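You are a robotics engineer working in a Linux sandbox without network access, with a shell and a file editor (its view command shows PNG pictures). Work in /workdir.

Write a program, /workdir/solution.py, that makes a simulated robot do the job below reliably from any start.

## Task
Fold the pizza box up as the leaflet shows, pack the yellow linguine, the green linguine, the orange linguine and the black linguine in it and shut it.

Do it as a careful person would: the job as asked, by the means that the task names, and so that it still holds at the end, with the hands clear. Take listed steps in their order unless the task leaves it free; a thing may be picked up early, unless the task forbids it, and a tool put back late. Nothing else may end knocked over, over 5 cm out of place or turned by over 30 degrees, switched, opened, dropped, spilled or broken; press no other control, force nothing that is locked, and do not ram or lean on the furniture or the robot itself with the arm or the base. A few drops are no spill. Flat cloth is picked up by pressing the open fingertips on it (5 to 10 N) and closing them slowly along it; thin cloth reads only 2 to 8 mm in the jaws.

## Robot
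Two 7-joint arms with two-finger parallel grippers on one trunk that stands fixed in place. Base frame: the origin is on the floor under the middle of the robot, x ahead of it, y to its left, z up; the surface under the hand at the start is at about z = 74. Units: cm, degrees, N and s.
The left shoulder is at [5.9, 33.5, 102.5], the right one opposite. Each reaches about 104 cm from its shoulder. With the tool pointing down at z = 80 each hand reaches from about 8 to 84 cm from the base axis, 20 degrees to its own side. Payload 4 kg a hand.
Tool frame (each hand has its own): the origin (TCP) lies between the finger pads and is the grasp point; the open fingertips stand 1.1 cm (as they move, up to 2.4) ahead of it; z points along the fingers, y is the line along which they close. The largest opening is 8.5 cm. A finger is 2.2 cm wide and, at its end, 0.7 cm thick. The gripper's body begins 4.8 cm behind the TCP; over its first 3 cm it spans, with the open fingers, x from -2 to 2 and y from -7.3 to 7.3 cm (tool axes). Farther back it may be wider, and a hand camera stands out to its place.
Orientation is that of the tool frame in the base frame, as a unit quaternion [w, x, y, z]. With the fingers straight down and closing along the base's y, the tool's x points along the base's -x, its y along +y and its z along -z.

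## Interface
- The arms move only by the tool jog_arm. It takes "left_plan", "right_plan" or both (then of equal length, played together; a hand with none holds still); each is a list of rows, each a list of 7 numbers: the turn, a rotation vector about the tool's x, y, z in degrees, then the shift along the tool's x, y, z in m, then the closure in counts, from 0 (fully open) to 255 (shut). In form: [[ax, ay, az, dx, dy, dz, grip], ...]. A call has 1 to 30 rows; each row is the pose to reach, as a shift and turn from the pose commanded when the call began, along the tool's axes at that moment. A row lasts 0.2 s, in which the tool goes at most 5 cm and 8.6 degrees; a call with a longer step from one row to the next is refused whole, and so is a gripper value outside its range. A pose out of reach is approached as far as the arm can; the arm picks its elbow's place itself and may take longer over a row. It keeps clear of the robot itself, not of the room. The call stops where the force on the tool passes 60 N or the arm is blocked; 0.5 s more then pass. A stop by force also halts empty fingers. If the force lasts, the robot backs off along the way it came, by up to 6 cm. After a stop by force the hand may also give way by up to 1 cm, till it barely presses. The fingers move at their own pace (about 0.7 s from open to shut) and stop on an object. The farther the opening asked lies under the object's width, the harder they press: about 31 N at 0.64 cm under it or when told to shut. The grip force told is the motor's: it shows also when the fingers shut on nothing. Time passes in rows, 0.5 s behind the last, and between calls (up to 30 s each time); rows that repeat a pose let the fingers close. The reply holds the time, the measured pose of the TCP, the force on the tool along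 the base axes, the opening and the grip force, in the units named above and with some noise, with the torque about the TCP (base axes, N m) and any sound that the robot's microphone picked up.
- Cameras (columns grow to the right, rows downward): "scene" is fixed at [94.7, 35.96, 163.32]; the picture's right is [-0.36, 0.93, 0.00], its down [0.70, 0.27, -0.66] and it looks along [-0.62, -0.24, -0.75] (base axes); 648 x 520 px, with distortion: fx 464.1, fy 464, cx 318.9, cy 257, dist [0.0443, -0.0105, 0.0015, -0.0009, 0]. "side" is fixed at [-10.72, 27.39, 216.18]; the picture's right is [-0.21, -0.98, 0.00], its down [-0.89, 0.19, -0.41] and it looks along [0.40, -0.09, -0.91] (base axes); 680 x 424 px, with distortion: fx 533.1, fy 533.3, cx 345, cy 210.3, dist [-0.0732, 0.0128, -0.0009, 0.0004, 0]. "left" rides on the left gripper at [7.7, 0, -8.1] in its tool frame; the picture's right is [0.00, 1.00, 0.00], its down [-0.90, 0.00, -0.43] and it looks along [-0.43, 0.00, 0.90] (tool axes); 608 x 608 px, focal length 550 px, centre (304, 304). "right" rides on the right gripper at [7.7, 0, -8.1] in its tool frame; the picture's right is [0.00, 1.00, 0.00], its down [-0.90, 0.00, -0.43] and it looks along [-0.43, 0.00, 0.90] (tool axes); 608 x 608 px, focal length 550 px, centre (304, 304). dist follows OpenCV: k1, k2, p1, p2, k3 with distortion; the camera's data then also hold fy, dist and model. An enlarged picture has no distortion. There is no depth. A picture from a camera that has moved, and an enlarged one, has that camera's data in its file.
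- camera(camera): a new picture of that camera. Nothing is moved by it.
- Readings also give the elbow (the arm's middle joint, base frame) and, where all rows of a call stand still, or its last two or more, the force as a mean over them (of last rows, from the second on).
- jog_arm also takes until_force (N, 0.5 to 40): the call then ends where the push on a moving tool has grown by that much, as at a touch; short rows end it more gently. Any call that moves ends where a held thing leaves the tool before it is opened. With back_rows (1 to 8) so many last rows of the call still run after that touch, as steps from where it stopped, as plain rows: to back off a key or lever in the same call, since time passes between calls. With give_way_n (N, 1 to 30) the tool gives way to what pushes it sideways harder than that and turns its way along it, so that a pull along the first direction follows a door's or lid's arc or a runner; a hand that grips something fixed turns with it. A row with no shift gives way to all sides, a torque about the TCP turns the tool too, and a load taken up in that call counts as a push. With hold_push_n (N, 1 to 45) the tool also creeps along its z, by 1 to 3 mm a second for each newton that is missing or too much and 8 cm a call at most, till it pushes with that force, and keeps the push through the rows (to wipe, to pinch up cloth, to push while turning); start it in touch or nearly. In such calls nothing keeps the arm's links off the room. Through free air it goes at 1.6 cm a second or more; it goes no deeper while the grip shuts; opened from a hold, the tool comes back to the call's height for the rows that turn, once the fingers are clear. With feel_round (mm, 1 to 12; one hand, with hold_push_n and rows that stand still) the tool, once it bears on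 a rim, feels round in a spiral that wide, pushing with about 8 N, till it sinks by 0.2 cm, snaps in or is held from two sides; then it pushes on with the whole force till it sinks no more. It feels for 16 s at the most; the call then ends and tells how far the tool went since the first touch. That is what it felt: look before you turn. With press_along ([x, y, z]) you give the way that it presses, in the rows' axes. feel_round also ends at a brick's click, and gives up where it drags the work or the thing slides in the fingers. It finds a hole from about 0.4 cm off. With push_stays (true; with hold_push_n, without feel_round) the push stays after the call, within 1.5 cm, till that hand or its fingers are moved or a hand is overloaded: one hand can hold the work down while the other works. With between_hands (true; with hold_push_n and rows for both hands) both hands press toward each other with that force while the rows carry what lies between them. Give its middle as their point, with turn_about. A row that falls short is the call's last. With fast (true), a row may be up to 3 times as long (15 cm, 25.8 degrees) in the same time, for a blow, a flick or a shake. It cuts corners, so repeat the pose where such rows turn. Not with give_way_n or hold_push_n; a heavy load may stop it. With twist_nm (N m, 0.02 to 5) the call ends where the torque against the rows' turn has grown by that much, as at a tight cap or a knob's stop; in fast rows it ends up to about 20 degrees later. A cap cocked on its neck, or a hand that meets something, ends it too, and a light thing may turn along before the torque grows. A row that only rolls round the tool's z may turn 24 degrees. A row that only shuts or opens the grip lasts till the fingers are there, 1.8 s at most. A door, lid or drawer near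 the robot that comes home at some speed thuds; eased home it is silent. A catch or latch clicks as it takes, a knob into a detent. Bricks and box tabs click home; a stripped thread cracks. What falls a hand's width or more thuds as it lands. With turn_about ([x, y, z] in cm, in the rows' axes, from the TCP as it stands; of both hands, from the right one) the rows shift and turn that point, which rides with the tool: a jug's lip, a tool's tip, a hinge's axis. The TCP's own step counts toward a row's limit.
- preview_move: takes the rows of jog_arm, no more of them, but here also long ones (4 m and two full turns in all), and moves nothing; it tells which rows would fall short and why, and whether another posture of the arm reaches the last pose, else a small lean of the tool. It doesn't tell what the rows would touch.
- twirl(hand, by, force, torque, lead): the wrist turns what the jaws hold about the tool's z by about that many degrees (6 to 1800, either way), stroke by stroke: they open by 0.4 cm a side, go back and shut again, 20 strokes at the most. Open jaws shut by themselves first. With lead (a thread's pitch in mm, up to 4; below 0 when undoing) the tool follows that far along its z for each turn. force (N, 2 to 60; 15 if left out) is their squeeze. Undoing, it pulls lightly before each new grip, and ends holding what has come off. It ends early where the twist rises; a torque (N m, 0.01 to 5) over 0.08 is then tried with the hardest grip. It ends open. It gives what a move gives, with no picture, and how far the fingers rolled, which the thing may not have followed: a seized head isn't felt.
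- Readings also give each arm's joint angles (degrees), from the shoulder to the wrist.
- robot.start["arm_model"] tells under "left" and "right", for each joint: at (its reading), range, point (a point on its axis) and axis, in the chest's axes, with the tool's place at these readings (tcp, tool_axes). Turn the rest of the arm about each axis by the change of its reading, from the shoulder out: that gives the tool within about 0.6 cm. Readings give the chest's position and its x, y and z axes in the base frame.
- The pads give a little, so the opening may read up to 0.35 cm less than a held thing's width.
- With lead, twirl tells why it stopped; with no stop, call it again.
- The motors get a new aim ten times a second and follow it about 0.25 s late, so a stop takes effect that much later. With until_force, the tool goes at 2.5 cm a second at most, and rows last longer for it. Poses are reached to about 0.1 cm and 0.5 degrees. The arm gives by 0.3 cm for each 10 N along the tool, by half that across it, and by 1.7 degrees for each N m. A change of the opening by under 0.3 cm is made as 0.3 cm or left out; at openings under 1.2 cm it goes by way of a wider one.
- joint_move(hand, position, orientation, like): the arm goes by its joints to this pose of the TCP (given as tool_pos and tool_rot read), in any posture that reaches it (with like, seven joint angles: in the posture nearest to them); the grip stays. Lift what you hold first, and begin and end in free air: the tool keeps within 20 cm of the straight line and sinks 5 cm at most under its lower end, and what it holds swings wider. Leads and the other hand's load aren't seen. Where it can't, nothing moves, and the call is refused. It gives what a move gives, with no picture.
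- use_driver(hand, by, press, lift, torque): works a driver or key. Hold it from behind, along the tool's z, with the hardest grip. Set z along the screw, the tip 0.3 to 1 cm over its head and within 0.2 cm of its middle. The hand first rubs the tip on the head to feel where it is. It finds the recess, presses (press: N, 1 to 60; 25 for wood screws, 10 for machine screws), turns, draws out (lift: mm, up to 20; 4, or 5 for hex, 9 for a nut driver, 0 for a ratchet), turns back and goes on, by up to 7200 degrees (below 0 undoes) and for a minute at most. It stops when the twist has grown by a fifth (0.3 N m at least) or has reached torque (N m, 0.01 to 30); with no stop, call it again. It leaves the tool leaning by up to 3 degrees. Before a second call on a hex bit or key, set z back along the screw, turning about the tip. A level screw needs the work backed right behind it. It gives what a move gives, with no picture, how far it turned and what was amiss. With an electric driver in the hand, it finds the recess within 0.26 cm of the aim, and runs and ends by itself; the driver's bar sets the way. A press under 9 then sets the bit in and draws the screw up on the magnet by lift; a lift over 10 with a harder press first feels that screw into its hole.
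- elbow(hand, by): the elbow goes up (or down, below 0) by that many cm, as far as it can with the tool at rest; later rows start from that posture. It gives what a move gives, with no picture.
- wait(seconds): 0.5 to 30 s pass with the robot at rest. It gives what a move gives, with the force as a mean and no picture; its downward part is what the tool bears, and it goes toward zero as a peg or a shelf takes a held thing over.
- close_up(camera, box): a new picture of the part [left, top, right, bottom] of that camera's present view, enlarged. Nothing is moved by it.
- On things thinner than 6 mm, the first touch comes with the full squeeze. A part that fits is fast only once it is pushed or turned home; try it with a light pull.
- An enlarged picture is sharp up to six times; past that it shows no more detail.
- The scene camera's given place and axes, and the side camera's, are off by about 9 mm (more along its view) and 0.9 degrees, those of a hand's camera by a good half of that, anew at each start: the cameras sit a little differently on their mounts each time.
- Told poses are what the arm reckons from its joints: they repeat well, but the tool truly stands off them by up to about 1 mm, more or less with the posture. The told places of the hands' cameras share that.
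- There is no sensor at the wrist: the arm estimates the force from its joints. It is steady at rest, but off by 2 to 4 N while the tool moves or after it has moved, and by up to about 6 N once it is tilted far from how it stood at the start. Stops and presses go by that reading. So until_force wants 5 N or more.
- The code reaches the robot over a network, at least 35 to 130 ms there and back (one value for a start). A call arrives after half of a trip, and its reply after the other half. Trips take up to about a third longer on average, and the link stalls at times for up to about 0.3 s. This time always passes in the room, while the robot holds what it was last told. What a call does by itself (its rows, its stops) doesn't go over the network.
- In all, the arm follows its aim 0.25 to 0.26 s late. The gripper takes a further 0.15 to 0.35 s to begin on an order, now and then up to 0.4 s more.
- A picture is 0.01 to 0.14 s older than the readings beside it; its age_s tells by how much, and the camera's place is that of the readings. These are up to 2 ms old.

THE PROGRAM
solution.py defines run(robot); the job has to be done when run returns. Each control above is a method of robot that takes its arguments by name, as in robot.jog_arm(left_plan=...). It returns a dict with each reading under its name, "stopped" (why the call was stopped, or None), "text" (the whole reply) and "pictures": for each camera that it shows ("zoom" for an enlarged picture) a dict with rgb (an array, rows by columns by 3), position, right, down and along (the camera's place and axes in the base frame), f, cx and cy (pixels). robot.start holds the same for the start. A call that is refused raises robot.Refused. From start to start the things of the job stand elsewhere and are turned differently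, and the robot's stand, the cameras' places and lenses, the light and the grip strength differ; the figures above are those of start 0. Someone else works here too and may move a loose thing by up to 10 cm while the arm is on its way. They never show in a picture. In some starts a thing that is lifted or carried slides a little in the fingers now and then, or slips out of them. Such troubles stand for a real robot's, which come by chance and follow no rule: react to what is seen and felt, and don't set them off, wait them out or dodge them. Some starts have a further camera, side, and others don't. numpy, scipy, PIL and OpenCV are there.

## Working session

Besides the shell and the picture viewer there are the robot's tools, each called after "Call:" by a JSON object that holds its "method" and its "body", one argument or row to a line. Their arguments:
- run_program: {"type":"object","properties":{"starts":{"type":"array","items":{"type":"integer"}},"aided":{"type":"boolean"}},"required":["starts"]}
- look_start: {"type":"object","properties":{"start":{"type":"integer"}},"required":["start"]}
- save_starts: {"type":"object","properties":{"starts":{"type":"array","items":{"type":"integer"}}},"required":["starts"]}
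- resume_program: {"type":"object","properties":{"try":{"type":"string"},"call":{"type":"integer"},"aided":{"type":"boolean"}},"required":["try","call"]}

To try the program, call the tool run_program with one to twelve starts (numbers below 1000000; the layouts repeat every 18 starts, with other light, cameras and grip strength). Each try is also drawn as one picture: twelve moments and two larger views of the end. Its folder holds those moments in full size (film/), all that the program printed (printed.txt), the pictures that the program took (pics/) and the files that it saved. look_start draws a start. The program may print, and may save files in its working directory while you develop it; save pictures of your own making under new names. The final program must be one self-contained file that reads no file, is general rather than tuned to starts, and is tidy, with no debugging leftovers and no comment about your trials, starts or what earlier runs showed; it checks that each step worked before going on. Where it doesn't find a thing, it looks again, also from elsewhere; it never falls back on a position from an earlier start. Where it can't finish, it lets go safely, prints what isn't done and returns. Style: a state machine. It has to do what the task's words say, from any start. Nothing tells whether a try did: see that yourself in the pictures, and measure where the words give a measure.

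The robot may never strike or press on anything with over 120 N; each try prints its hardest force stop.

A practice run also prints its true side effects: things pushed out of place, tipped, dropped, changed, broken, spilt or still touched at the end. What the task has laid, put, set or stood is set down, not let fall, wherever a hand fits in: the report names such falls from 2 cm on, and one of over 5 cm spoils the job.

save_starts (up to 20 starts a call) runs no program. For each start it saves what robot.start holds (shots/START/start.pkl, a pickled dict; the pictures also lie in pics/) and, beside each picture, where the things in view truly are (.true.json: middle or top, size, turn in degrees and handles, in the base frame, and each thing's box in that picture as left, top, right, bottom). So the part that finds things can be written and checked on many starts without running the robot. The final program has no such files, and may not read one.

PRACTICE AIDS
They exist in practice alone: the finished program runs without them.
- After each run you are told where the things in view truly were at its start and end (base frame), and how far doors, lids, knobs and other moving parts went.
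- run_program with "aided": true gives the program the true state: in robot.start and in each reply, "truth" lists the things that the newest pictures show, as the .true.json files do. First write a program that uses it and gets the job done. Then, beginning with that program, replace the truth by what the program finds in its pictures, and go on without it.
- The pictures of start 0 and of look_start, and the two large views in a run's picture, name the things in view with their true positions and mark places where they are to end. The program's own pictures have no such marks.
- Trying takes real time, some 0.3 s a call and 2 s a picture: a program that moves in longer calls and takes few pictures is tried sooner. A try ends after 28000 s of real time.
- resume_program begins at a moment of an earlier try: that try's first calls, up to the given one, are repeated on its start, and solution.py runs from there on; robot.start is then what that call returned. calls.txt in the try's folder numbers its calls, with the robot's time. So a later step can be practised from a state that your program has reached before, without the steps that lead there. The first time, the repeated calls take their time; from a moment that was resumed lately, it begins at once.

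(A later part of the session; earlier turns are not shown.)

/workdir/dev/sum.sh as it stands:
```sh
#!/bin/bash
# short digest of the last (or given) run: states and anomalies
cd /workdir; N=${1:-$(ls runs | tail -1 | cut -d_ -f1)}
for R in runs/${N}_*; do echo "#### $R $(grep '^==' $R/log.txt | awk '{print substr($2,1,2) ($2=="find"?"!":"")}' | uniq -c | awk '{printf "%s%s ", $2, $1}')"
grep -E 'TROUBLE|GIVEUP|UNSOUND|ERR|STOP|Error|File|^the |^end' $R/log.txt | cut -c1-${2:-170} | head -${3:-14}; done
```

Call:
{"method": "run_program", "body": {
  "starts": [40,49,50,51,52,53],
  "aided": true
}}

```text
start 40: the program ran to its end; ended at 992 s after 652 calls; force stops 0; side effects: none; picture: runs/059_start40/film.png
truly, at the start (base frame, cm): pizza box middle [37.6, -21.1, 74.1], turned 163.0 degrees; linguine middle [46.2, 17.3, 76.5], turned -133.0 degrees; pizza box inside top [37.5, -21.3, 74.3], turned 163.0 degrees; linguine middle [40.4, 10.9, 76.5], turned -63.0 degrees; linguine middle [52.9, 11.1, 76.5], turned 7.0 degrees; linguine middle [47.1, 4.7, 76.5], turned 77.0 degrees; pizza box left side middle [47.4, -24.2, 74.1], turned to 0.0 degrees (shut 90.0, open 0.0); pizza box left front ear middle [50.7, -13.6, 74.1], turned to -0.0 degrees (shut 90.0, open 0.0); pizza box left back ear middle [44.2, -34.4, 74.1], turned to 0.0 degrees (shut 90.0, open 0.0); pizza box front wall middle [40.8, -10.8, 74.1], turned to -0.0 degrees (shut 90.0, open 0.0); pizza box wall top middle [41.5, -8.4, 74.1], turned to -0.0 degrees (shut 90.0, open 0.0); pizza box inner wall middle [42.2, -6.0, 74.1], turned to 0.0 degrees (shut 90.0, open 0.0); thumb nut middle [63.5, 25.0, 77.3], turned 90.0 degrees; pizza box back wall middle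 [34.4, -31.4, 74.1], turned to -0.0 degrees (shut 90.0, open 0.0); pizza box leaflet middle [73.2, -34.9, 87.3], turned -77.0 degrees; thumb nut middle [63.5, 31.0, 77.3], turned 90.0 degrees
truly, at the end (base frame, cm): pizza box middle [41.4, -23.7, 74.1], turned 180.0 degrees; linguine middle [44.6, -27.3, 75.8], turned -93.0 degrees; pizza box inside top [41.4, -23.9, 74.3], turned 180.0 degrees; linguine middle [38.0, -27.1, 75.8], turned -63.0 degrees; linguine middle [44.6, -20.5, 75.8], turned 47.0 degrees; linguine middle [38.1, -20.5, 75.8], turned 77.0 degrees; pizza box lid middle [41.4, -24.2, 78.1], turned to 91.8 degrees (shut 90.0, open 0.0); pizza box wall top middle [41.4, -15.3, 78.5], turned to 87.9 degrees (shut 90.0, open 0.0); pizza box left lid wing middle [49.1, -24.0, 76.5], turned to 87.4 degrees (shut 90.0, open 0.0); pizza box left side middle [49.5, -23.7, 76.3], turned to 89.3 degrees (shut 90.0, open 0.0); pizza box left front ear middle [46.9, -15.4, 76.3], turned to 89.5 degrees (shut 90.0, open 0.0); pizza box inner wall middle [41.4, -15.7, 76.4], turned to 91.2 degrees (shut 90.0, open 0.0); pizza box lid flap middle [41.4, -16.1, 76.1], turned to 88.6 degrees (shut 90.0, open 0.0); pizza box front wall middle [41.4, -15.0, 76.3], turned to 89.3 degrees (shut 90.0, open 0.0); pizza box left back ear middle [47.1, -32.0, 76.3], turned to 89.8 degrees (shut 90.0, open 0.0); pizza box right front ear middle [35.9, -15.3, 76.3], turned to 89.5 degrees (shut 90.0, open 0.0)
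truly, parts that move: pizza box left side turns from 90 (shut) to 0 (open) degrees: 0 at the start, 0 to 135.9 on the way, 89.3 at the end; pizza box left front ear turns from 90 (shut) to 0 (open) degrees: -0 at the start, -3.1 to 142.2 on the way, 89.5 at the end; pizza box left back ear turns from 90 (shut) to 0 (open) degrees: 0 at the start, -3.1 to 138.8 on the way, 89.8 at the end; pizza box front wall turns from 90 (shut) to 0 (open) degrees: -0 at the start, -0.3 to 91.6 on the way, 89.3 at the end; pizza box wall top turns from 90 (shut) to 0 (open) degrees: -0 at the start, -1.3 to 94.2 on the way, 87.9 at the end; pizza box inner wall turns from 90 (shut) to 0 (open) degrees: 0 at the start, 0 to 154.8 on the way, 91.2 at the end; pizza box back wall turns from 90 (shut) to 0 (open) degrees: -0 at the start, -1.2 to 40.4 on the way, 39.8 at the end; pizza box left lid wing turns from 90 (shut) to 0 (open) degrees: 0 at the start, 0 to 145.7 on the way, 87.4 at the end

start 49: the program ran to its end; ended at 1078 s after 719 calls; force stops 0; side effects: none; picture: runs/059_start49/film.png
truly, at the start (base frame, cm): pizza box middle [34.5, -23.1, 74.1], turned 180.0 degrees; linguine middle [27.5, 19.0, 76.5], turned -77.0 degrees; pizza box inside top [34.5, -23.2, 74.3], turned 180.0 degrees; linguine middle [29.5, 10.7, 76.5], turned -7.0 degrees; linguine middle [36.5, 21.1, 76.5], turned 63.0 degrees; linguine middle [38.5, 12.8, 76.5], turned 133.0 degrees; pizza box left front ear middle [44.9, -12.1, 74.1], turned to -0.0 degrees (shut 90.0, open 0.0); pizza box left side middle [44.8, -23.1, 74.1], turned to 0.0 degrees (shut 90.0, open 0.0); thumb nut middle [58.5, 25.0, 77.3], turned 90.0 degrees; pizza box leaflet middle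 [69.1, -33.3, 87.3], turned -85.0 degrees; thumb nut middle [58.5, 31.0, 77.3], turned 90.0 degrees; press spindle middle [65.5, 28.0, 78.2], turned 90.0 degrees; pizza box front wall middle [34.6, -12.2, 74.1], turned to -0.0 degrees (shut 90.0, open 0.0); pizza box wall top middle [34.6, -9.7, 74.1], turned to -0.0 degrees (shut 90.0, open 0.0); press piston middle [50.5, 32.5, 75.4], turned 90.0 degrees; pizza box left back ear middle [44.8, -33.9, 74.1], turned to 0.0 degrees (shut 90.0, open 0.0)
truly, at the end (base frame, cm): pizza box middle [39.2, -22.8, 74.1], turned -177.0 degrees; linguine middle [42.5, -26.0, 75.8], turned -4.0 degrees; pizza box inside top [39.2, -23.0, 74.3], turned -177.0 degrees; linguine middle [36.1, -26.5, 75.8], turned -14.0 degrees; linguine middle [42.1, -19.4, 75.8], turned 66.0 degrees; linguine middle [35.1, -18.4, 75.8], turned 112.0 degrees; pizza box lid middle [39.2, -23.3, 78.1], turned to 92.1 degrees (shut 90.0, open 0.0); pizza box wall top middle [38.9, -14.4, 78.5], turned to 75.8 degrees (shut 90.0, open 0.0); pizza box left lid wing middle [47.0, -22.7, 76.5], turned to 87.5 degrees (shut 90.0, open 0.0); pizza box left side middle [47.4, -22.4, 76.3], turned to 89.3 degrees (shut 90.0, open 0.0); pizza box left front ear middle [44.3, -14.2, 76.3], turned to 89.6 degrees (shut 90.0, open 0.0); pizza box inner wall middle [38.9, -14.8, 76.5], turned to 103.0 degrees (shut 90.0, open 0.0); pizza box lid flap middle [38.9, -15.2, 76.1], turned to 88.2 degrees (shut 90.0, open 0.0); pizza box front wall middle [38.8, -14.1, 76.3], turned to 89.5 degrees (shut 90.0, open 0.0); pizza box right front ear middle [33.4, -14.7, 76.3], turned to 89.6 degrees (shut 90.0, open 0.0); pizza box left back ear middle [45.3, -30.9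, 76.3], turned to 89.7 degrees (shut 90.0, open 0.0)
truly, parts that move: pizza box left front ear turns from 90 (shut) to 0 (open) degrees: -0 at the start, -0.1 to 142.2 on the way, 89.6 at the end; pizza box left side turns from 90 (shut) to 0 (open) degrees: 0 at the start, 0 to 134.2 on the way, 89.3 at the end; pizza box front wall turns from 90 (shut) to 0 (open) degrees: -0 at the start, -0.3 to 90.7 on the way, 89.5 at the end; pizza box wall top turns from 90 (shut) to 0 (open) degrees: -0 at the start, -0 to 93.9 on the way, 75.8 at the end; pizza box left back ear turns from 90 (shut) to 0 (open) degrees: 0 at the start, -0.1 to 143.3 on the way, 89.7 at the end; pizza box back wall turns from 90 (shut) to 0 (open) degrees: -0 at the start, -1.1 to 39.7 on the way, 38.4 at the end; pizza box left lid wing turns from 90 (shut) to 0 (open) degrees: 0 at the start, 0 to 146.3 on the way, 87.5 at the end; pizza box lid turns from 90 (shut) to 0 (open) degrees: 0 at the start, -0.4 to 92.1 on the way, 92.1 at the end

start 50: the program ran to its end; ended at 1002 s after 660 calls; force stops 0; side effects: none; picture: runs/059_start50/film.png
truly, at the start (base frame, cm): pizza box middle [40.3, -22.3, 74.1], turned -164.0 degrees; linguine middle [45.4, 13.0, 76.5], turned 106.0 degrees; pizza box inside top [40.4, -22.5, 74.3], turned -164.0 degrees; linguine middle [43.0, 21.3, 76.5], turned 176.0 degrees; linguine middle [36.5, 10.5, 76.5], turned -114.0 degrees; linguine middle [34.2, 18.8, 76.5], turned -44.0 degrees; thumb nut middle [58.5, 30.0, 77.3], turned 90.0 degrees; pizza box left side middle [50.2, -19.4, 74.1], turned to 0.0 degrees (shut 90.0, open 0.0); pasta nest board middle [39.8, 15.9, 74.5], turned -74.0 degrees; pizza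 box left back ear middle [53.3, -29.7, 74.1], turned to 0.0 degrees (shut 90.0, open 0.0); thumb nut middle [58.5, 36.0, 77.3], turned 90.0 degrees; press spindle middle [65.5, 33.0, 78.2], turned 90.0 degrees; pizza box back wall middle [43.4, -32.7, 74.1], turned to -0.0 degrees (shut 90.0, open 0.0); pizza box leaflet middle [72.1, -27.4, 87.3], turned -71.0 degrees; press piston middle [50.5, 37.5, 75.4], turned 90.0 degrees; pizza box left front ear middle [47.1, -8.8, 74.1], turned to -0.0 degrees (shut 90.0, open 0.0)
truly, at the end (base frame, cm): pizza box middle [40.8, -21.0, 74.1], turned -179.0 degrees; linguine middle [44.3, -24.4, 75.8], turned 97.0 degrees; pizza box inside top [40.8, -21.2, 74.3], turned -179.0 degrees; linguine middle [37.6, -24.5, 75.8], turned 172.0 degrees; linguine middle [44.0, -17.8, 75.8], turned -113.0 degrees; linguine middle [37.5, -18.0, 75.8], turned -54.0 degrees; pizza box lid middle [40.9, -21.5, 78.1], turned to 91.8 degrees (shut 90.0, open 0.0); pizza box wall top middle [40.6, -12.7, 78.5], turned to 86.2 degrees (shut 90.0, open 0.0); pizza box left lid wing middle [48.6, -21.1, 76.5], turned to 87.5 degrees (shut 90.0, open 0.0); pizza box left side middle [49.0, -20.8, 76.3], turned to 89.3 degrees (shut 90.0, open 0.0); pizza box left front ear middle [46.1, -12.5, 76.3], turned to 89.5 degrees (shut 90.0, open 0.0); pizza box inner wall middle [40.6, -13.0, 76.4], turned to 92.8 degrees (shut 90.0, open 0.0); pizza box lid flap middle [40.6, -13.4, 76.1], turned to 88.6 degrees (shut 90.0, open 0.0); pizza box front wall middle [40.6, -12.3, 76.3], turned to 89.3 degrees (shut 90.0, open 0.0); pizza box right front ear middle [35.2, -12.8, 76.3], turned to 89.5 degrees (shut 90.0, open 0.0); pizza box left back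 ear middle [46.8, -29.2, 76.3], turned to 90.0 degrees (shut 90.0, open 0.0)
truly, parts that move: pizza box left side turns from 90 (shut) to 0 (open) degrees: 0 at the start, 0 to 134.6 on the way, 89.3 at the end; pizza box left back ear turns from 90 (shut) to 0 (open) degrees: 0 at the start, -0.9 to 144.8 on the way, 90 at the end; pizza box back wall turns from 90 (shut) to 0 (open) degrees: -0 at the start, -1.3 to 40.7 on the way, 39.8 at the end; pizza box left front ear turns from 90 (shut) to 0 (open) degrees: -0 at the start, -0.9 to 141.7 on the way, 89.5 at the end; pizza box front wall turns from 90 (shut) to 0 (open) degrees: -0 at the start, -0.3 to 90.6 on the way, 89.3 at the end; pizza box lid turns from 90 (shut) to 0 (open) degrees: 0 at the start, -1.3 to 91.8 on the way, 91.8 at the end; pizza box right lid wing turns from 90 (shut) to 0 (open) degrees: 0 at the start, 0 to 145.5 on the way, 87.5 at the end; pizza box lid flap turns from 90 (shut) to 0 (open) degrees: 0 at the start, 0 to 138.2 on the way, 88.6 at the end

start 51: the program ran to its end; ended at 1073 s after 705 calls; force stops 0; side effects: none; picture: runs/059_start51/film.png
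truly, at the start (base frame, cm): pizza box middle [44.5, -15.8, 74.1], turned -179.0 degrees; linguine middle [49.5, 26.0, 76.5], turned -114.0 degrees; pizza box inside top [44.6, -15.9, 74.3], turned -179.0 degrees; linguine middle [46.0, 18.2, 76.5], turned -44.0 degrees; linguine middle [57.9, 22.2, 76.5], turned 26.0 degrees; linguine middle [54.3, 14.4, 76.5], turned 96.0 degrees; pasta nest board middle [51.9, 20.2, 74.5], turned 66.0 degrees; pizza box front wall middle [44.3, -4.9, 74.1], turned to -0.0 degrees (shut 90.0, open 0.0); pizza box wall top middle [44.2, -2.5, 74.1], turned to -0.0 degrees (shut 90.0, open 0.0); pizza box inner wall middle [44.2, 0.0, 74.1], turned to 0.0 degrees (shut 90.0, open 0.0); pizza box left front ear middle [54.6, -4.5, 74.1], turned to -0.0 degrees (shut 90.0, open 0.0); pizza box right front ear middle [34.0, -5.0, 74.1], turned to -0.0 degrees (shut 90.0, open 0.0); pizza box left side middle [54.9, -15.5, 74.1], turned to 0.0 degrees (shut 90.0, open 0.0); pizza box right side middle [34.2, -16.0, 74.1], turned to 0.0 degrees (shut 90.0, open 0.0); thumb nut middle [68.5, 35.0, 77.3], turned 90.0 degrees; press piston middle [60.5, 42.5, 75.4], turned 90.0 degrees
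truly, at the end (base frame, cm): pizza box middle [45.4, -25.7, 74.1], turned -176.0 degrees; linguine middle [48.8, -28.8, 75.8], turned -85.0 degrees; pizza box inside top [45.4, -25.8, 74.3], turned -176.0 degrees; linguine middle [42.4, -29.3, 75.8], turned -41.0 degrees; linguine middle [48.4, -21.2, 75.8], turned 60.0 degrees; linguine middle [41.9, -22.7, 75.8], turned 100.0 degrees; pizza box lid middle [45.5, -26.1, 78.1], turned to 91.8 degrees (shut 90.0, open 0.0); pizza box wall top middle [44.9, -17.3, 78.5], turned to 90.3 degrees (shut 90.0, open 0.0); pizza box right lid wing middle [37.7, -26.4, 76.5], turned to 87.5 degrees (shut 90.0, open 0.0); pizza box right side middle [37.3, -26.2, 76.3], turned to 89.3 degrees (shut 90.0, open 0.0); pizza box right front ear middle [39.4, -17.7, 76.3], turned to 89.5 degrees (shut 90.0, open 0.0); pizza box inner wall middle [44.9, -17.7, 76.3], turned to 88.8 degrees (shut 90.0, open 0.0); pizza box lid flap middle [44.9, -18.0, 76.1], turned to 88.6 degrees (shut 90.0, open 0.0); pizza box front wall middle [44.9, -17.0, 76.3], turned to 89.3 degrees (shut 90.0, open 0.0); pizza box left front ear middle [50.3, -17.0, 76.3], turned to 89.5 degrees (shut 90.0, open 0.0); pizza box right back ear middle [40.3, -34.4, 76.3], turned to 90.0 degrees (shut 90.0, open 0.0)
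truly, parts that move: pizza box front wall turns from 90 (shut) to 0 (open) degrees: -0 at the start, -0.2 to 91.7 on the way, 89.3 at the end; pizza box wall top turns from 90 (shut) to 0 (open) degrees: -0 at the start, -0 to 93.6 on the way, 90.3 at the end; pizza box inner wall turns from 90 (shut) to 0 (open) degrees: 0 at the start, 0 to 154.9 on the way, 88.8 at the end; pizza box left front ear turns from 90 (shut) to 0 (open) degrees: -0 at the start, -1.6 to 141.5 on the way, 89.5 at the end; pizza box right front ear turns from 90 (shut) to 0 (open) degrees: -0 at the start, -5.2 to 140.9 on the way, 89.5 at the end; pizza box left side turns from 90 (shut) to 0 (open) degrees: 0 at the start, 0 to 135.1 on the way, 89.3 at the end; pizza box right side turns from 90 (shut) to 0 (open) degrees: 0 at the start, 0 to 136.9 on the way, 89.3 at the end; pizza box back wall turns from 90 (shut) to 0 (open) degrees: -0 at the start, -0.9 to 40.2 on the way, 38.3 at the end

start 52: the program ran to its end; ended at 1076 s after 682 calls; force stops 0; side effects: none; picture: runs/059_start52/film.png
truly, at the start (base frame, cm): pizza box middle [57.2, -24.3, 74.1], turned 156.0 degrees; linguine middle [47.5, 12.2, 76.5], turned -86.0 degrees; pizza box inside top [57.1, -24.5, 74.3], turned 156.0 degrees; linguine middle [48.2, 3.6, 76.5], turned -16.0 degrees; linguine middle [56.7, 12.9, 76.5], turned 54.0 degrees; linguine middle [57.4, 4.3, 76.5], turned 124.0 degrees; pasta nest board middle [52.4, 8.3, 74.5], turned 94.0 degrees; thumb nut middle [68.5, 30.0, 77.3], turned 90.0 degrees; press piston middle [60.5, 37.5, 75.4], turned 90.0 degrees; thumb nut middle [68.5, 36.0, 77.3], turned 90.0 degrees; pizza box right side middle [47.7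, -20.2, 74.1], turned to 0.0 degrees (shut 90.0, open 0.0); pizza box right back ear middle [43.4, -30.1, 74.1], turned to 0.0 degrees (shut 90.0, open 0.0); napkin middle [78.1, 9.7, 75.7], its own corners [[82.5, 12.2, 74.1], [87.5, 6.0, 74.1], [75.9, 3.2, 74.1], [71.5, 18.5, 74.1]], 27% lying open; pizza box right front ear middle [52.2, -10.1, 74.1], turned to -0.0 degrees (shut 90.0, open 0.0); press parts block middle [75.5, 33.0, 75.8], turned -90.0 degrees; pizza box inner wall middle [63.5, -9.9, 74.1], turned to 0.0 degrees (shut 90.0, open 0.0)
truly, at the end (base frame, cm): pizza box middle [46.6, -23.5, 74.1], turned -179.0 degrees; linguine middle [50.1, -26.9, 75.8], turned -85.0 degrees; pizza box inside top [46.6, -23.6, 74.3], turned -179.0 degrees; linguine middle [43.3, -27.0, 75.8], turned -15.0 degrees; linguine middle [49.7, -20.3, 75.8], turned 56.0 degrees; linguine middle [43.4, -20.4, 75.8], turned 123.0 degrees; pizza box lid middle [46.6, -23.9, 78.1], turned to 91.8 degrees (shut 90.0, open 0.0); pizza box wall top middle [46.5, -15.1, 78.5], turned to 88.7 degrees (shut 90.0, open 0.0); pizza box left lid wing middle [54.4, -23.6, 76.5], turned to 87.5 degrees (shut 90.0, open 0.0); pizza box left side middle [54.8, -23.3, 76.3], turned to 89.3 degrees (shut 90.0, open 0.0); pizza box left front ear middle [52.0, -15.0, 76.3], turned to 89.5 degrees (shut 90.0, open 0.0); pizza box inner wall middle [46.5, -15.5, 76.3], turned to 90.4 degrees (shut 90.0, open 0.0); pizza box lid flap middle [46.5, -15.8, 76.1], turned to 88.6 degrees (shut 90.0, open 0.0); pizza box front wall middle [46.5, -14.8, 76.3], turned to 89.3 degrees (shut 90.0, open 0.0); pizza box left back ear middle [52.5, -31.7, 76.3], turned to 90.0 degrees (shut 90.0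, open 0.0); pizza box right front ear middle [41.1, -15.2, 76.3], turned to 89.5 degrees (shut 90.0, open 0.0)
truly, parts that move: pizza box right side turns from 90 (shut) to 0 (open) degrees: 0 at the start, 0 to 135.7 on the way, 89.3 at the end; pizza box right back ear turns from 90 (shut) to 0 (open) degrees: 0 at the start, -2.8 to 140 on the way, 90 at the end; pizza box right front ear turns from 90 (shut) to 0 (open) degrees: -0 at the start, -2.8 to 144.1 on the way, 89.5 at the end; pizza box inner wall turns from 90 (shut) to 0 (open) degrees: 0 at the start, 0 to 154.9 on the way, 90.4 at the end; pizza box back wall turns from 90 (shut) to 0 (open) degrees: -0 at the start, -1.3 to 40.2 on the way, 39.1 at the end; pizza box right lid wing turns from 90 (shut) to 0 (open) degrees: 0 at the start, 0 to 144.8 on the way, 87.5 at the end; pizza box front wall turns from 90 (shut) to 0 (open) degrees: -0 at the start, -0.2 to 91.3 on the way, 89.3 at the end; pizza box wall top turns from 90 (shut) to 0 (open) degrees: -0 at the start, -0.2 to 94.3 on the way, 88.7 at the end

start 53: the program ran to its end; ended at 1119 s after 747 calls; force stops 0; side effects: none; picture: runs/059_start53/film.png
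truly, at the start (base frame, cm): pizza box middle [39.8, -17.9, 74.1], turned 170.0 degrees; linguine middle [28.1, 17.8, 76.5], turned -114.0 degrees; pizza box inside top [39.8, -18.1, 74.3], turned 170.0 degrees; linguine middle [24.6, 9.9, 76.5], turned -44.0 degrees; linguine middle [36.5, 14.0, 76.5], turned 26.0 degrees; linguine middle [33.0, 6.2, 76.5], turned 96.0 degrees; thumb nut middle [58.5, 25.0, 77.3], turned 90.0 degrees; pizza box leaflet middle [65.7, -29.6, 87.3], turned -98.0 degrees; thumb nut middle [58.5, 31.0, 77.3], turned 90.0 degrees; press spindle middle [65.5, 28.0, 78.2], turned 90.0 degrees; pizza box left back ear middle [48.1, -30.3, 74.1], turned to 0.0 degrees (shut 90.0, open 0.0); pizza box left side middle [50.0, -19.7, 74.1], turned to 0.0 degrees (shut 90.0, open 0.0); press piston middle [50.5, 32.5, 75.4], turned 90.0 degrees; pizza box back wall middle [37.9, -28.6, 74.1], turned to -0.0 degrees (shut 90.0, open 0.0); press parts block middle [65.5, 28.0, 75.8], turned -90.0 degrees; pizza box left lid wing middle [45.3, -40.6, 74.1], turned to 0.0 degrees (shut 90.0, open 0.0)
truly, at the end (base frame, cm): pizza box middle [35.7, -26.4, 74.1], turned -180.0 degrees; linguine middle [39.1, -29.9, 75.8], turned 171.0 degrees; pizza box inside top [35.7, -26.6, 74.3], turned -180.0 degrees; linguine middle [32.6, -30.0, 75.8], turned -44.0 degrees; linguine middle [39.0, -23.3, 75.8], turned 55.0 degrees; linguine middle [32.4, -23.3, 75.8], turned 96.0 degrees; pizza box lid middle [35.7, -26.9, 78.1], turned to 91.9 degrees (shut 90.0, open 0.0); pizza box wall top middle [35.7, -18.1, 78.5], turned to 85.0 degrees (shut 90.0, open 0.0); pizza box left lid wing middle [43.5, -26.7, 76.5], turned to 87.5 degrees (shut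 90.0, open 0.0); pizza box left side middle [43.9, -26.4, 76.3], turned to 89.3 degrees (shut 90.0, open 0.0); pizza box left front ear middle [41.2, -18.1, 76.3], turned to 89.5 degrees (shut 90.0, open 0.0); pizza box inner wall middle [35.7, -18.5, 76.4], turned to 94.0 degrees (shut 90.0, open 0.0); pizza box lid flap middle [35.7, -18.8, 76.1], turned to 88.4 degrees (shut 90.0, open 0.0); pizza box front wall middle [35.7, -17.7, 76.3], turned to 89.3 degrees (shut 90.0, open 0.0); pizza box left back ear middle [41.5, -34.8, 76.3], turned to 89.8 degrees (shut 90.0, open 0.0); pizza box right front ear middle [30.2, -18.1, 76.3], turned to 89.5 degrees (shut 90.0, open 0.0)
truly, parts that move: pizza box left back ear turns from 90 (shut) to 0 (open) degrees: 0 at the start, -4.2 to 139 on the way, 89.8 at the end; pizza box left side turns from 90 (shut) to 0 (open) degrees: 0 at the start, 0 to 136.4 on the way, 89.3 at the end; pizza box back wall turns from 90 (shut) to 0 (open) degrees: -0 at the start, -1.1 to 38.1 on the way, 36.9 at the end; pizza box left lid wing turns from 90 (shut) to 0 (open) degrees: 0 at the start, 0 to 147.6 on the way, 87.5 at the end; pizza box inner wall turns from 90 (shut) to 0 (open) degrees: 0 at the start, 0 to 154.8 on the way, 94 at the end; pizza box left front ear turns from 90 (shut) to 0 (open) degrees: -0 at the start, -4.2 to 141 on the way, 89.5 at the end; pizza box lid turns from 90 (shut) to 0 (open) degrees: 0 at the start, -0.8 to 91.9 on the way, 91.9 at the end; pizza box lid flap turns from 90 (shut) to 0 (open) degrees: 0 at the start, 0 to 133.1 on the way, 88.4 at the end
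```

```bash
cd /workdir && dev/sum.sh
```

```text
#### runs/059_start40 fi!1 ca1 si1 pl1 si1 ea4 in1 fr1 li1 pl1 li2 ba1 pa4 sh1 fi1 
the box is folded up, packed and shut
end #652 t=992 FS=89 NS=89 FFE=90 NFE=90 FBE=90 NBE=90 FW=89 WT=88 IW=91 BW=40 L=92 FWg=87 NWg=87 F=89
#### runs/059_start49 fi!1 ca1 si1 pl1 si1 ea4 in1 pl1 fr1 li4 ba1 pa5 re1 fi!1 pa1 sh1 fi1 
look tray v77 323/359 d0.018 mv0.3 [FBE=86 BW=39] ERR -0.04 -0.20 -0.2 NBE 76/84 #555 t=835 NBE=84 BW=39
look tray v83 309/357 d0.018 mv0.0 [] ERR -0.03 -0.22 -0.2 NBE 76/84 #580 t=871 
look tray v88 318/358 d0.018 mv0.1 [] ERR 0.04 -0.19 0.3 NBE 76/84 #602 t=898 
look tray v93 319/360 d0.018 mv0.1 [] ERR -0.07 -0.21 -0.1 NBE 76/84 #624 t=926 
  STOP stopped in row 10 (left hand): the held thing left the tool; the commanded pose is now the measured one
TROUBLE stopped in row 10 (left hand): the held thing left the tool; the commanded pose is now the measured one ['pack', 'stroke', 'play']
look tray v112 234/324 d0.025 mv0.2 [BW=93 L=91] ERR 0.08 -0.25 0.3 NBE 83/90 #719 t=1078 FBE=90 NBE=90
the box is folded up, packed and shut
end #719 t=1078 FS=89 NS=89 FFE=90 NFE=90 FBE=90 NBE=90 FW=90 WT=76 IW=103 BW=38 L=92 FWg=88 NWg=88 F=88
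#### runs/059_start50 fi!1 ca1 si1 pl1 si1 ea4 in1 fr1 pl1 li4 ba1 pa5 sh1 fi1 
look tray v101 306/321 d0.022 mv0.1 [NBE=82 BW=93 L=91] ERR 0.07 -0.19 0.2 NBE 82/90 #660 t=1002 FBE=90 NBE=90
the box is folded up, packed and shut
end #660 t=1002 FS=89 NS=89 FFE=90 NFE=90 FBE=90 NBE=90 FW=89 WT=86 IW=93 BW=40 L=92 FWg=88 NWg=88 F=89
#### runs/059_start51 fi!1 ca1 si1 pl1 si1 ea4 in1 fr1 li4 ba1 pa3 re1 fi!1 pa3 sh1 fi1 
  STOP stopped in row 15 (left hand): the held thing left the tool; the commanded pose is now the measured one
TROUBLE stopped in row 15 (left hand): the held thing left the tool; the commanded pose is now the measured one ['pack', 'stroke', 'play']
look tray v112 317/343 d0.022 mv0.1 [FBE=82 NBE=82 BW=93 L=91] ERR -0.05 -0.17 0.1 FBE 82/90 NBE 82/90 #705 t=1073 FBE=90 NBE=90
the box is folded up, packed and shut
end #705 t=1073 FS=89 NS=89 FFE=90 NFE=90 FBE=90 NBE=90 FW=89 WT=90 IW=89 BW=38 L=92 FWg=88 NWg=88 F=89
#### runs/059_start52 fi!1 ca1 si1 pl1 si1 ea4 in1 fr1 li2 pl1 li1 ba1 pa4 sh1 fi1 
  STOP stopped in row 8 (left hand): the arm was blocked (hand on something outside); the commanded pose is now the measured one
  STOP stopped in row 8 (left hand): the arm was blocked; the commanded pose is now the measured one
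  STOP stopped in row 8 (left hand): the arm was blocked (hand on something outside); the commanded pose is now the measured one
  STOP stopped in row 8 (left hand): the arm was blocked; the commanded pose is now the measured one
look tray v98 326/403 d0.022 mv0.2 [FBE=82 NBE=82 BW=93 L=81] ERR 0.02 -0.19 0.1 FBE 82/90 NBE 82/90 L 81/92 #682 t=1076 FBE=90 NBE=90
the box is folded up, packed and shut
end #682 t=1076 FS=89 NS=89 FFE=90 NFE=90 FBE=90 NBE=90 FW=89 WT=89 IW=90 BW=39 L=92 FWg=88 NWg=88 F=89
#### runs/059_start53 fi!1 ca1 si1 pl1 si1 ea4 in1 fr1 li1 pl1 li4 pl1 ba1 pa4 sh1 fi1 
  STOP stopped in row 8 (left hand): the arm was blocked; the commanded pose is now the measured one
  STOP stopped in row 8 (left hand): the arm was blocked; the commanded pose is now the measured one
look tray v104 316/344 d0.022 mv0.2 [FBE=82 NBE=82 BW=93 L=91] ERR -0.13 -0.11 0.1 FBE 82/90 NBE 82/90 NWg 79/88 #747 t=1119 FBE=90 NBE=90
the box is folded up, packed and shut
end #747 t=1119 FS=89 NS=89 FFE=90 NFE=90 FBE=90 NBE=90 FW=89 WT=85 IW=94 BW=37 L=92 FWg=88 NWg=88 F=88
```

View /workdir/runs/059_start49/film.png

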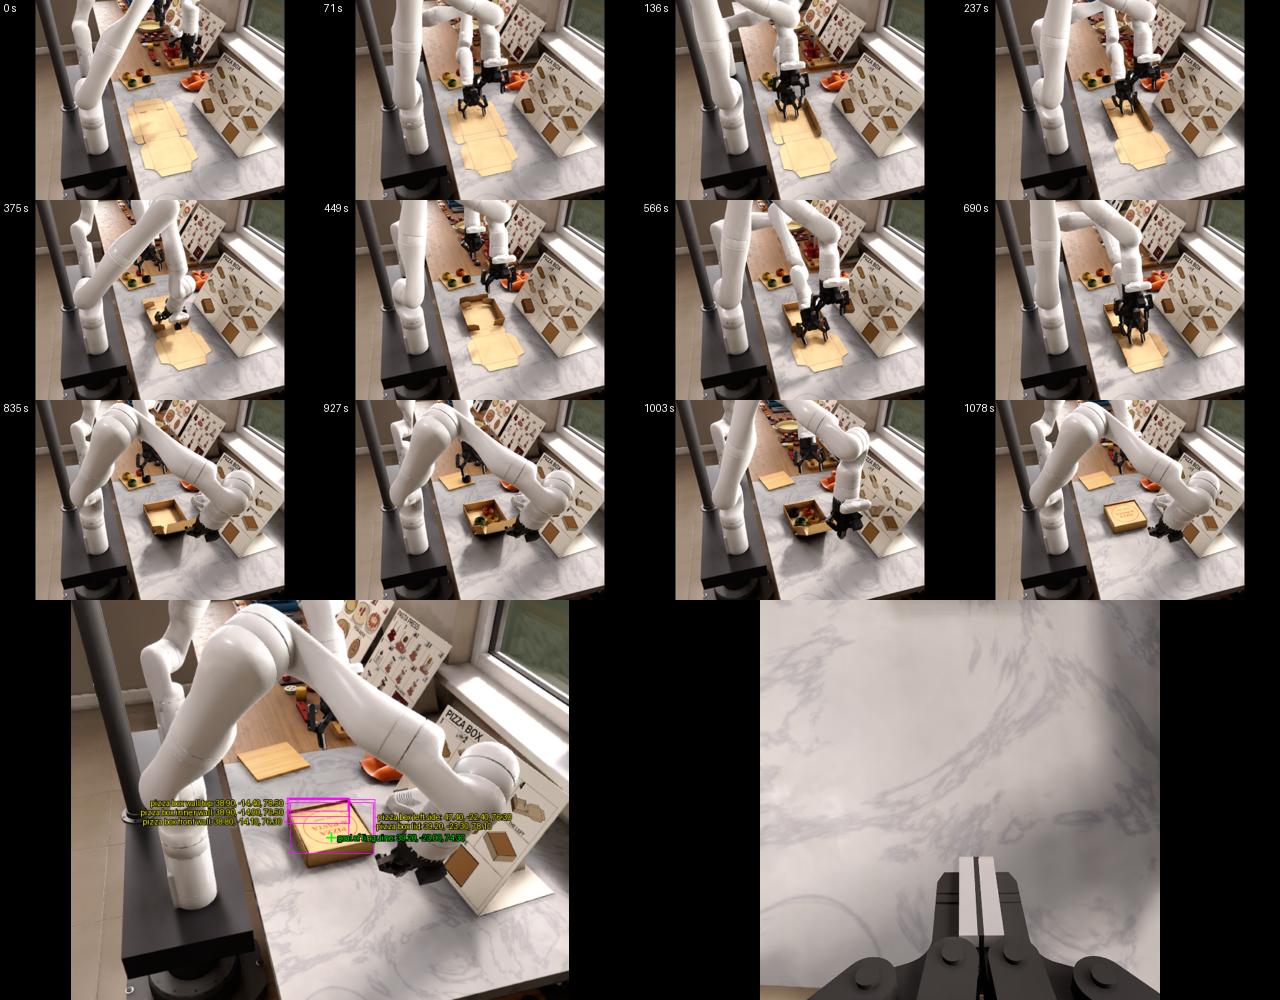

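```bash
cd /workdir && for s in 49 53 51; do echo "## $s"; grep -E 'WT=|click' runs/059_start$s/log.txt | cut -c1-190; done; echo; grep -A22 -m1 -B6 STOP runs/059_start49/log.txt | cut -c1-200
```

```text
## 49
cracked -0.04 [0. 0.] #269 t=390 WT=7 IW=59 |l [0.1,11.7,4.1] F[1,10,12] w6.72 f8 |r [0.3,-3.2,0.6] F[-3,-2,40] w8.6 f2
inner #281 t=415 WT=13 IW=155 |l [0.0,10.8,1.1] F[1,2,7] w0.0 f30
rolled #332 t=491 FS=87 NS=87 FFE=90 FW=91 WT=51 IW=124 |l [-3.3,8.3,2.1] F[-1,4,23] w1.03 f26
pinched #337 t=499 WT=57 IW=122 |l [-3.4,8.1,1.6] F[2,0,4] w0.92 f15
  TXT heard: click, click
pressed #341 t=506 WT=80 IW=100 |l [-3.4,8.3,1.4] F[3,-2,2] w0.92 f15 |r [5.3,8.2,4.6] F[-9,-3,40] w0.0 f29
jaw eased #343 t=511 WT=94 IW=87 |l [-3.5,8.3,1.5] F[1,-1,1] w1.27 f0 |r [5.4,8.3,4.5] F[-9,-2,41] w0.0 f31
look front v51 180/230 d0.025 mv0.2 [FS=89 NS=89 FFE=90 NFE=90 FW=89 WT=88 IW=91] e 0.09 -0.12 -0.0  #358 t=529 
lifted #534 t=796 FBE=86 WT=76 IW=103 L=5 |r [7.9,-12.6,9.7] F[-1,-2,-5] w0.29 f34 |l [0.2,2.0,1.0] F[0,2,25] w4.39 f4
end #719 t=1078 FS=89 NS=89 FFE=90 NFE=90 FBE=90 NBE=90 FW=90 WT=76 IW=103 BW=38 L=92 FWg=88 NWg=88 F=88
## 53
cracked 0.01 [0. 0.] #282 t=393 WT=7 IW=59 |l [0.1,11.6,4.1] F[0,10,12] w6.8 f7 |r [-0.1,-3.4,0.6] F[0,-2,39] w8.61 f3
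inner #294 t=418 WT=13 IW=155 |l [0.0,10.8,1.1] F[0,2,6] w0.0 f24
rolled #314 t=455 FS=86 NS=86 FW=90 WT=38 IW=125 |l [-3.4,8.0,2.2] F[-1,2,17] w1.57 f19
pinched #319 t=464 WT=55 IW=122 |l [-3.3,8.2,1.6] F[-2,3,5] w0.99 f13
  TXT heard: click, click
pressed #323 t=471 WT=82 IW=99 |l [-3.3,8.3,1.4] F[1,1,1] w0.96 f12 |r [5.3,8.2,4.6] F[-6,-4,42] w0.0 f20
jaw 0.7 #324 t=473 WT=84 IW=96 |l [-3.3,8.3,1.4] F[1,1,1] w0.96 f12 |r [5.3,8.2,4.6] F[-6,-4,41] w0.0 f20
jaw eased #325 t=476 WT=94 IW=86 |l [-3.5,8.2,1.4] F[-1,0,0] w1.28 f0 |r [5.4,8.2,4.5] F[-6,-3,42] w0.0 f24
look front v47 208/229 d0.025 mv0.4 [FS=89 NS=89 FFE=90 NFE=90 FW=89 WT=88] e -0.11 -0.01 0.2  #340 t=495 
lifted #607 t=891 FBE=86 WT=85 IW=94 L=6 |r [7.9,-12.7,9.8] F[-1,-2,-2] w0.29 f25 |l [0.1,2.2,1.1] F[-2,0,26] w4.45 f3
end #747 t=1119 FS=89 NS=89 FFE=90 NFE=90 FBE=90 NBE=90 FW=89 WT=85 IW=94 BW=37 L=92 FWg=88 NWg=88 F=88
## 51
cracked -0.03 [0. 0.] #263 t=388 WT=8 IW=61 |l [0.2,11.5,4.2] F[-2,9,12] w6.72 f7 |r [0.1,-3.1,0.7] F[-1,-3,40] w8.61 f4
inner #275 t=415 WT=12 IW=155 |l [0.0,10.7,1.1] F[1,1,5] w0.0 f32
rolled #294 t=449 FS=86 NS=86 NFE=90 FW=91 WT=37 IW=126 |l [-3.3,8.0,2.4] F[-3,1,20] w1.44 f35
pinched #299 t=457 WT=54 IW=122 |l [-3.3,8.3,1.8] F[0,0,5] w1.05 f12
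  TXT heard: click, click
pressed #303 t=465 WT=83 IW=98 |l [-3.3,8.4,1.5] F[1,1,1] w0.96 f8 |r [5.3,8.3,4.6] F[-7,-2,41] w0.0 f30
jaw 0.7 #304 t=467 WT=86 IW=95 |l [-3.3,8.4,1.4] F[2,1,1] w0.96 f8 |r [5.3,8.3,4.6] F[-7,-2,40] w0.0 f30
jaw eased #305 t=469 WT=94 IW=87 |l [-3.5,8.2,1.5] F[0,0,0] w1.29 f0 |r [5.4,8.3,4.5] F[-6,-1,40] w0.0 f27
look front v47 207/235 d0.024 mv0.3 [FS=89 NS=89 FFE=90 NFE=90 FW=89 WT=88 IW=91] e 0.08 0.00 -0.1  #320 t=488 WT=92
end #705 t=1073 FS=89 NS=89 FFE=90 NFE=90 FBE=90 NBE=90 FW=89 WT=90 IW=89 BW=38 L=92 FWg=88 NWg=88 F=89

tray lid 41 {'y': [3.2, -3.2, 0.3], 'o': [3.0, 3.2, 0.3], 'g': [-3.3, -3.3, 0.3]}
== pack #624 [ 39.  -22.7   2. ]
black [38.5 12.6 75. ] [-4.8  3.3  0. ] #633 t=935 
== pack #633 [ 39.  -22.7   2. ]
black [32.1 17.  75. ] [0.1 0.1 0. ] #642 t=942 
gripped #644 t=947  |l [-5.5,39.9,1.5] F[1,-1,2] w5.16 f14
  STOP stopped in row 10 (left hand): the held thing left the tool; the commanded pose is now the measured one
TROUBLE stopped in row 10 (left hand): the held thing left the tool; the commanded pose is now the measured one ['pack', 'stroke', 'play']
at #645 t=950  |l [-4.6,22.8,6.0] F[1,-1,0] w4.8 f0 |r [-0.1,-34.9,20.5] F[-1,1,0] w0.0 f31
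   J [ 71.  36.  31. 108. -26.  42.  19.] [-65.  40. -27.  76.  -5.  88. 133.]
== recover #645 [ 39.  -22.7   2. ]
== find #647 [ 39.  -22.7   2. ]
survey 337/485 0.022 #660 t=967 
look tray v105 280/362 d0.020 mv0.4 [NBE=84] e -0.09 -0.17 -0.3  #669 t=975 
tray lid 39 {'y': [3.0, -3.3, 0.3], 'o': [3.0, 3.2, 0.3], 'g': [-3.3, -3.4, 0.3]}
== pack #669 [ 39.  -22.7   1.9]
black [33.6  6.6 75. ] [ 0.1 -0.3  0. ] #678 t=984 
gripped #680 t=990  |l [-4.5,29.4,1.5] F[2,-1,2] w5.12 f9
low #682 t=996  |l [-3.3,3.3,1.7] F[2,-2,1] w5.08 f8
look tray v110 317/362 d0.018 mv0.8 [] e 0.02 -0.17 0.2  #691 t=1002 
tray lid 40 {'o': [3.1, 3.2, 0.3], 'y': [3.1, -3.3, 0.3], 'g': [-3.3, -3.3, 0.3], 'b': [-3.9, 4.6, 0.3]}
== shut #691 [ 39.2 -23.1   2.7]
142 #701 t=1037 L=50 |r [-0.1,1.4,12.6] F[0,-1,2] w0.0 f29
166 #704 t=1042 L=75 |r [-0.1,3.7,8.1] F[0,0,2] w0.0 f29
tucked #705 t=1046 F=110 |l [0.0,7.9,6.0] F[5,2,-3] w0.0 f29
171 #706 t=1047 L=80 F=116 |r [-0.0,3.8,7.4] F[-1,-4,10] w0.0 f29
183 #709 t=1057 L=92 F=88 |r [-0.1,4.3,4.7] F[0,1,6] w0.0 f30
look tray v112 234/324 d0.025 mv0.2 [BW=93 L=91] ERR 0.08 -0.25 0.3 NBE 83/90 #719 t=1078 FBE=90 NBE=90
tray lid 182 {'o': [3.1, 3.2, 0.3], 'y': [3.1, -3.3, 0.3], 'g': [-3.3, -3.3, 0.3], 'b': [-3.9, 4.6, 0.3]}
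```

```bash
cd /workdir && grep -A24 -m1 -B4 STOP runs/059_start51/log.txt | cut -c1-200; ls runs/059_start51; cat runs/059_start51/printed.txt | head
```

```text
tray lid 39 {'y': [3.2, -3.3, 0.3], 'g': [-3.2, -3.2, 0.3]}
== pack #575 [ 45.4 -25.2   5. ]
orange [57.9 22.1 75. ] [ 0.1 -0.   0. ] #584 t=889 
gripped #586 t=895  |l [16.6,45.9,1.7] F[0,0,1] w5.19 f10
  STOP stopped in row 15 (left hand): the held thing left the tool; the commanded pose is now the measured one
TROUBLE stopped in row 15 (left hand): the held thing left the tool; the commanded pose is now the measured one ['pack', 'stroke', 'play']
at #587 t=898  |l [7.0,15.5,6.1] F[-1,-1,0] w4.83 f0 |r [-0.1,-35.0,20.5] F[3,0,1] w0.0 f32
   J [ 62.  51.  37.  80. -38.  52.  34.] [-62.  55. -46.  54.  11.  98. 120.]
== recover #587 [ 45.4 -25.2   5. ]
== find #589 [ 45.4 -25.2   5. ]
survey 449/490 0.019 #604 t=919 
look tray v93 346/369 d0.018 mv0.2 [] e -0.00 -0.09 0.0  #612 t=927 
tray lid 39 {'y': [3.2, -3.3, 0.3], 'g': [-3.2, -3.2, 0.3]}
== pack #612 [ 45.3 -25.2   4.9]
orange [52.2 -3.  75. ] [-0.8 -4.2  0. ] #633 t=946 
== pack #633 [ 45.3 -25.2   4.9]
orange [50.5 -9.5 75. ] [ 0.2 -0.4  0. ] #642 t=952 
gripped #644 t=958  |l [6.6,15.0,1.7] F[-1,-1,1] w5.04 f6
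low #646 t=964  |l [3.5,3.2,2.0] F[-1,0,1] w5.04 f6
look tray v105 315/368 d0.019 mv0.9 [] e -0.08 -0.12 -0.3  #655 t=970 
tray lid 37 {'y': [3.3, -3.2, 0.3], 'o': [3.4, 4.3, 0.3], 'g': [-3.3, -3.2, 0.3]}
== pack #655 [ 45.4 -25.8   3.9]
black [54.3 14.3 75. ] [0.  0.1 0. ] #664 t=979 
gripped #666 t=985  |l [11.7,39.4,1.5] F[-1,-2,0] w5.13 f9
low #668 t=993  |l [-3.3,3.3,0.9] F[0,0,0] w5.13 f9
look tray v110 346/370 d0.018 mv0.0 [] e 0.01 -0.12 0.2  #677 t=1000 
tray lid 37 {'o': [3.4, 4.3, 0.3], 'y': [3.2, -3.2, 0.3], 'b': [-3.2, 3.3, 0.3], 'g': [-3.2, -3.2, 0.3]}
== shut #677 [ 45.4 -25.8   3.9]
142 #687 t=1033 L=52 NWg=86 |r [0.0,1.5,12.5] F[2,-1,3] w0.0 f30
calls.txt
film
film.png
log.txt
looks.pkl
pics
printed.txt
solution.py
```

```bash
cd /workdir && for R in runs/057_* runs/058_* runs/059_*; do echo "## $R: $(awk '/click/{f=1} f' $R/log.txt | grep -E 't=[0-9]+ .*WT=' | sed -E 's/^(.{0,16}).*#([0-9]+) t=[0-9]+ .*WT=([0-9]+).*/\1#\2:\3;/' | tr '\n' ' ')"; done; grep -B8 -A3 '^lifted' runs/059_start49/log.txt | cut -c1-170
```

```text
## runs/057_start37: pressed #316:84; look front v47 1#331:82; end #665:81; 
## runs/057_start39: pressed #312:81; look front v47 2#327:79; end #637:79; 
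## runs/057_start40: pressed #309:92; behind #559:87; end #807:87; 
## runs/057_start42: jaw 0.9 #363:94; look front v51 2#378:92; end #717:92; 
## runs/058_start40: pressed #370:82; jaw eased #372:94; look front v57 1#387:92; behind #554:81; end #807:80; 
## runs/058_start44: jaw eased #314:93; end #629:91; 
## runs/058_start45: pressed #296:80; jaw eased #298:93; behind #490:90; end #625:89; 
## runs/058_start47: pressed #320:80; jaw eased #322:94; end #714:91; 
## runs/058_start48: pressed #295:81; jaw eased #297:94; look front v47 2#311:93; behind #538:89; end #673:89; 
## runs/058_start49: pressed #357:83; jaw 0.7 #358:88; jaw eased #359:94; look front v53 1#374:92; behind #557:84; end #815:84; 
## runs/059_start40: pressed #314:84; jaw 0.7 #315:88; jaw eased #316:94; look front v47 2#331:93; lifted #513:88; end #652:88; 
## runs/059_start49: pressed #341:80; jaw eased #343:94; lifted #534:76; end #719:76; 
## runs/059_start50: pressed #300:88; jaw 0.7 #301:91; jaw eased #302:94; look front v47 2#317:93; lifted #512:86; end #660:86; 
## runs/059_start51: pressed #303:83; jaw 0.7 #304:86; jaw eased #305:94; look front v47 2#320:92; end #705:90; 
## runs/059_start52: pressed #318:86; jaw 0.7 #319:90; jaw eased #320:94; lifted #543:89; end #682:89; 
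## runs/059_start53: pressed #323:82; jaw 0.7 #324:84; jaw eased #325:94; lifted #607:85; end #747:85; 
cracked -0.17 [0. 0.] #492 t=729 F=69 |l [0.1,-18.8,1.0] F[-2,11,38] w4.56 f10 |r [0.0,-27.0,3.5] F[-3,-11,14] w6.76 f8
look lid v71 213/282 d0.032 mv0.1 [F=27] e 0.18 0.05 -0.2  #500 t=736 F=32
bent #505 t=755 F=136 |r [0.1,-25.1,2.3] F[0,-5,2] w4.37 f2
look lid v73 211/245 d0.034 mv0.2 [F=78] e 0.22 -0.05 -0.2  #513 t=763 F=79
== back_wall #513 [ 39.4 -22.9   1.4]
hold floor, front half #521 t=776  |l [0.1,2.4,1.0] F[0,3,25] w4.39 f4
look lid v75 227/246 d0.031 mv0.2 [] e 0.05 -0.06 -0.3  #528 t=779 
wing pinched #532 t=788  |r [7.7,-19.0,1.6] F[-3,0,2] w0.29 f34
lifted #534 t=796 FBE=86 WT=76 IW=103 L=5 |r [7.9,-12.6,9.7] F[-1,-2,-5] w0.29 f34 |l [0.2,2.0,1.0] F[0,2,25] w4.39 f4
behind #540 t=811 FBE=83 NBE=79 BW=23 L=2 |r [-0.1,-25.7,2.8] F[-1,-2,2] w0.0 f32
look tray v77 323/359 d0.018 mv0.3 [FBE=86 BW=39] ERR -0.04 -0.20 -0.2 NBE 76/84 #555 t=835 NBE=84 BW=39
tray lid 41 {}
```

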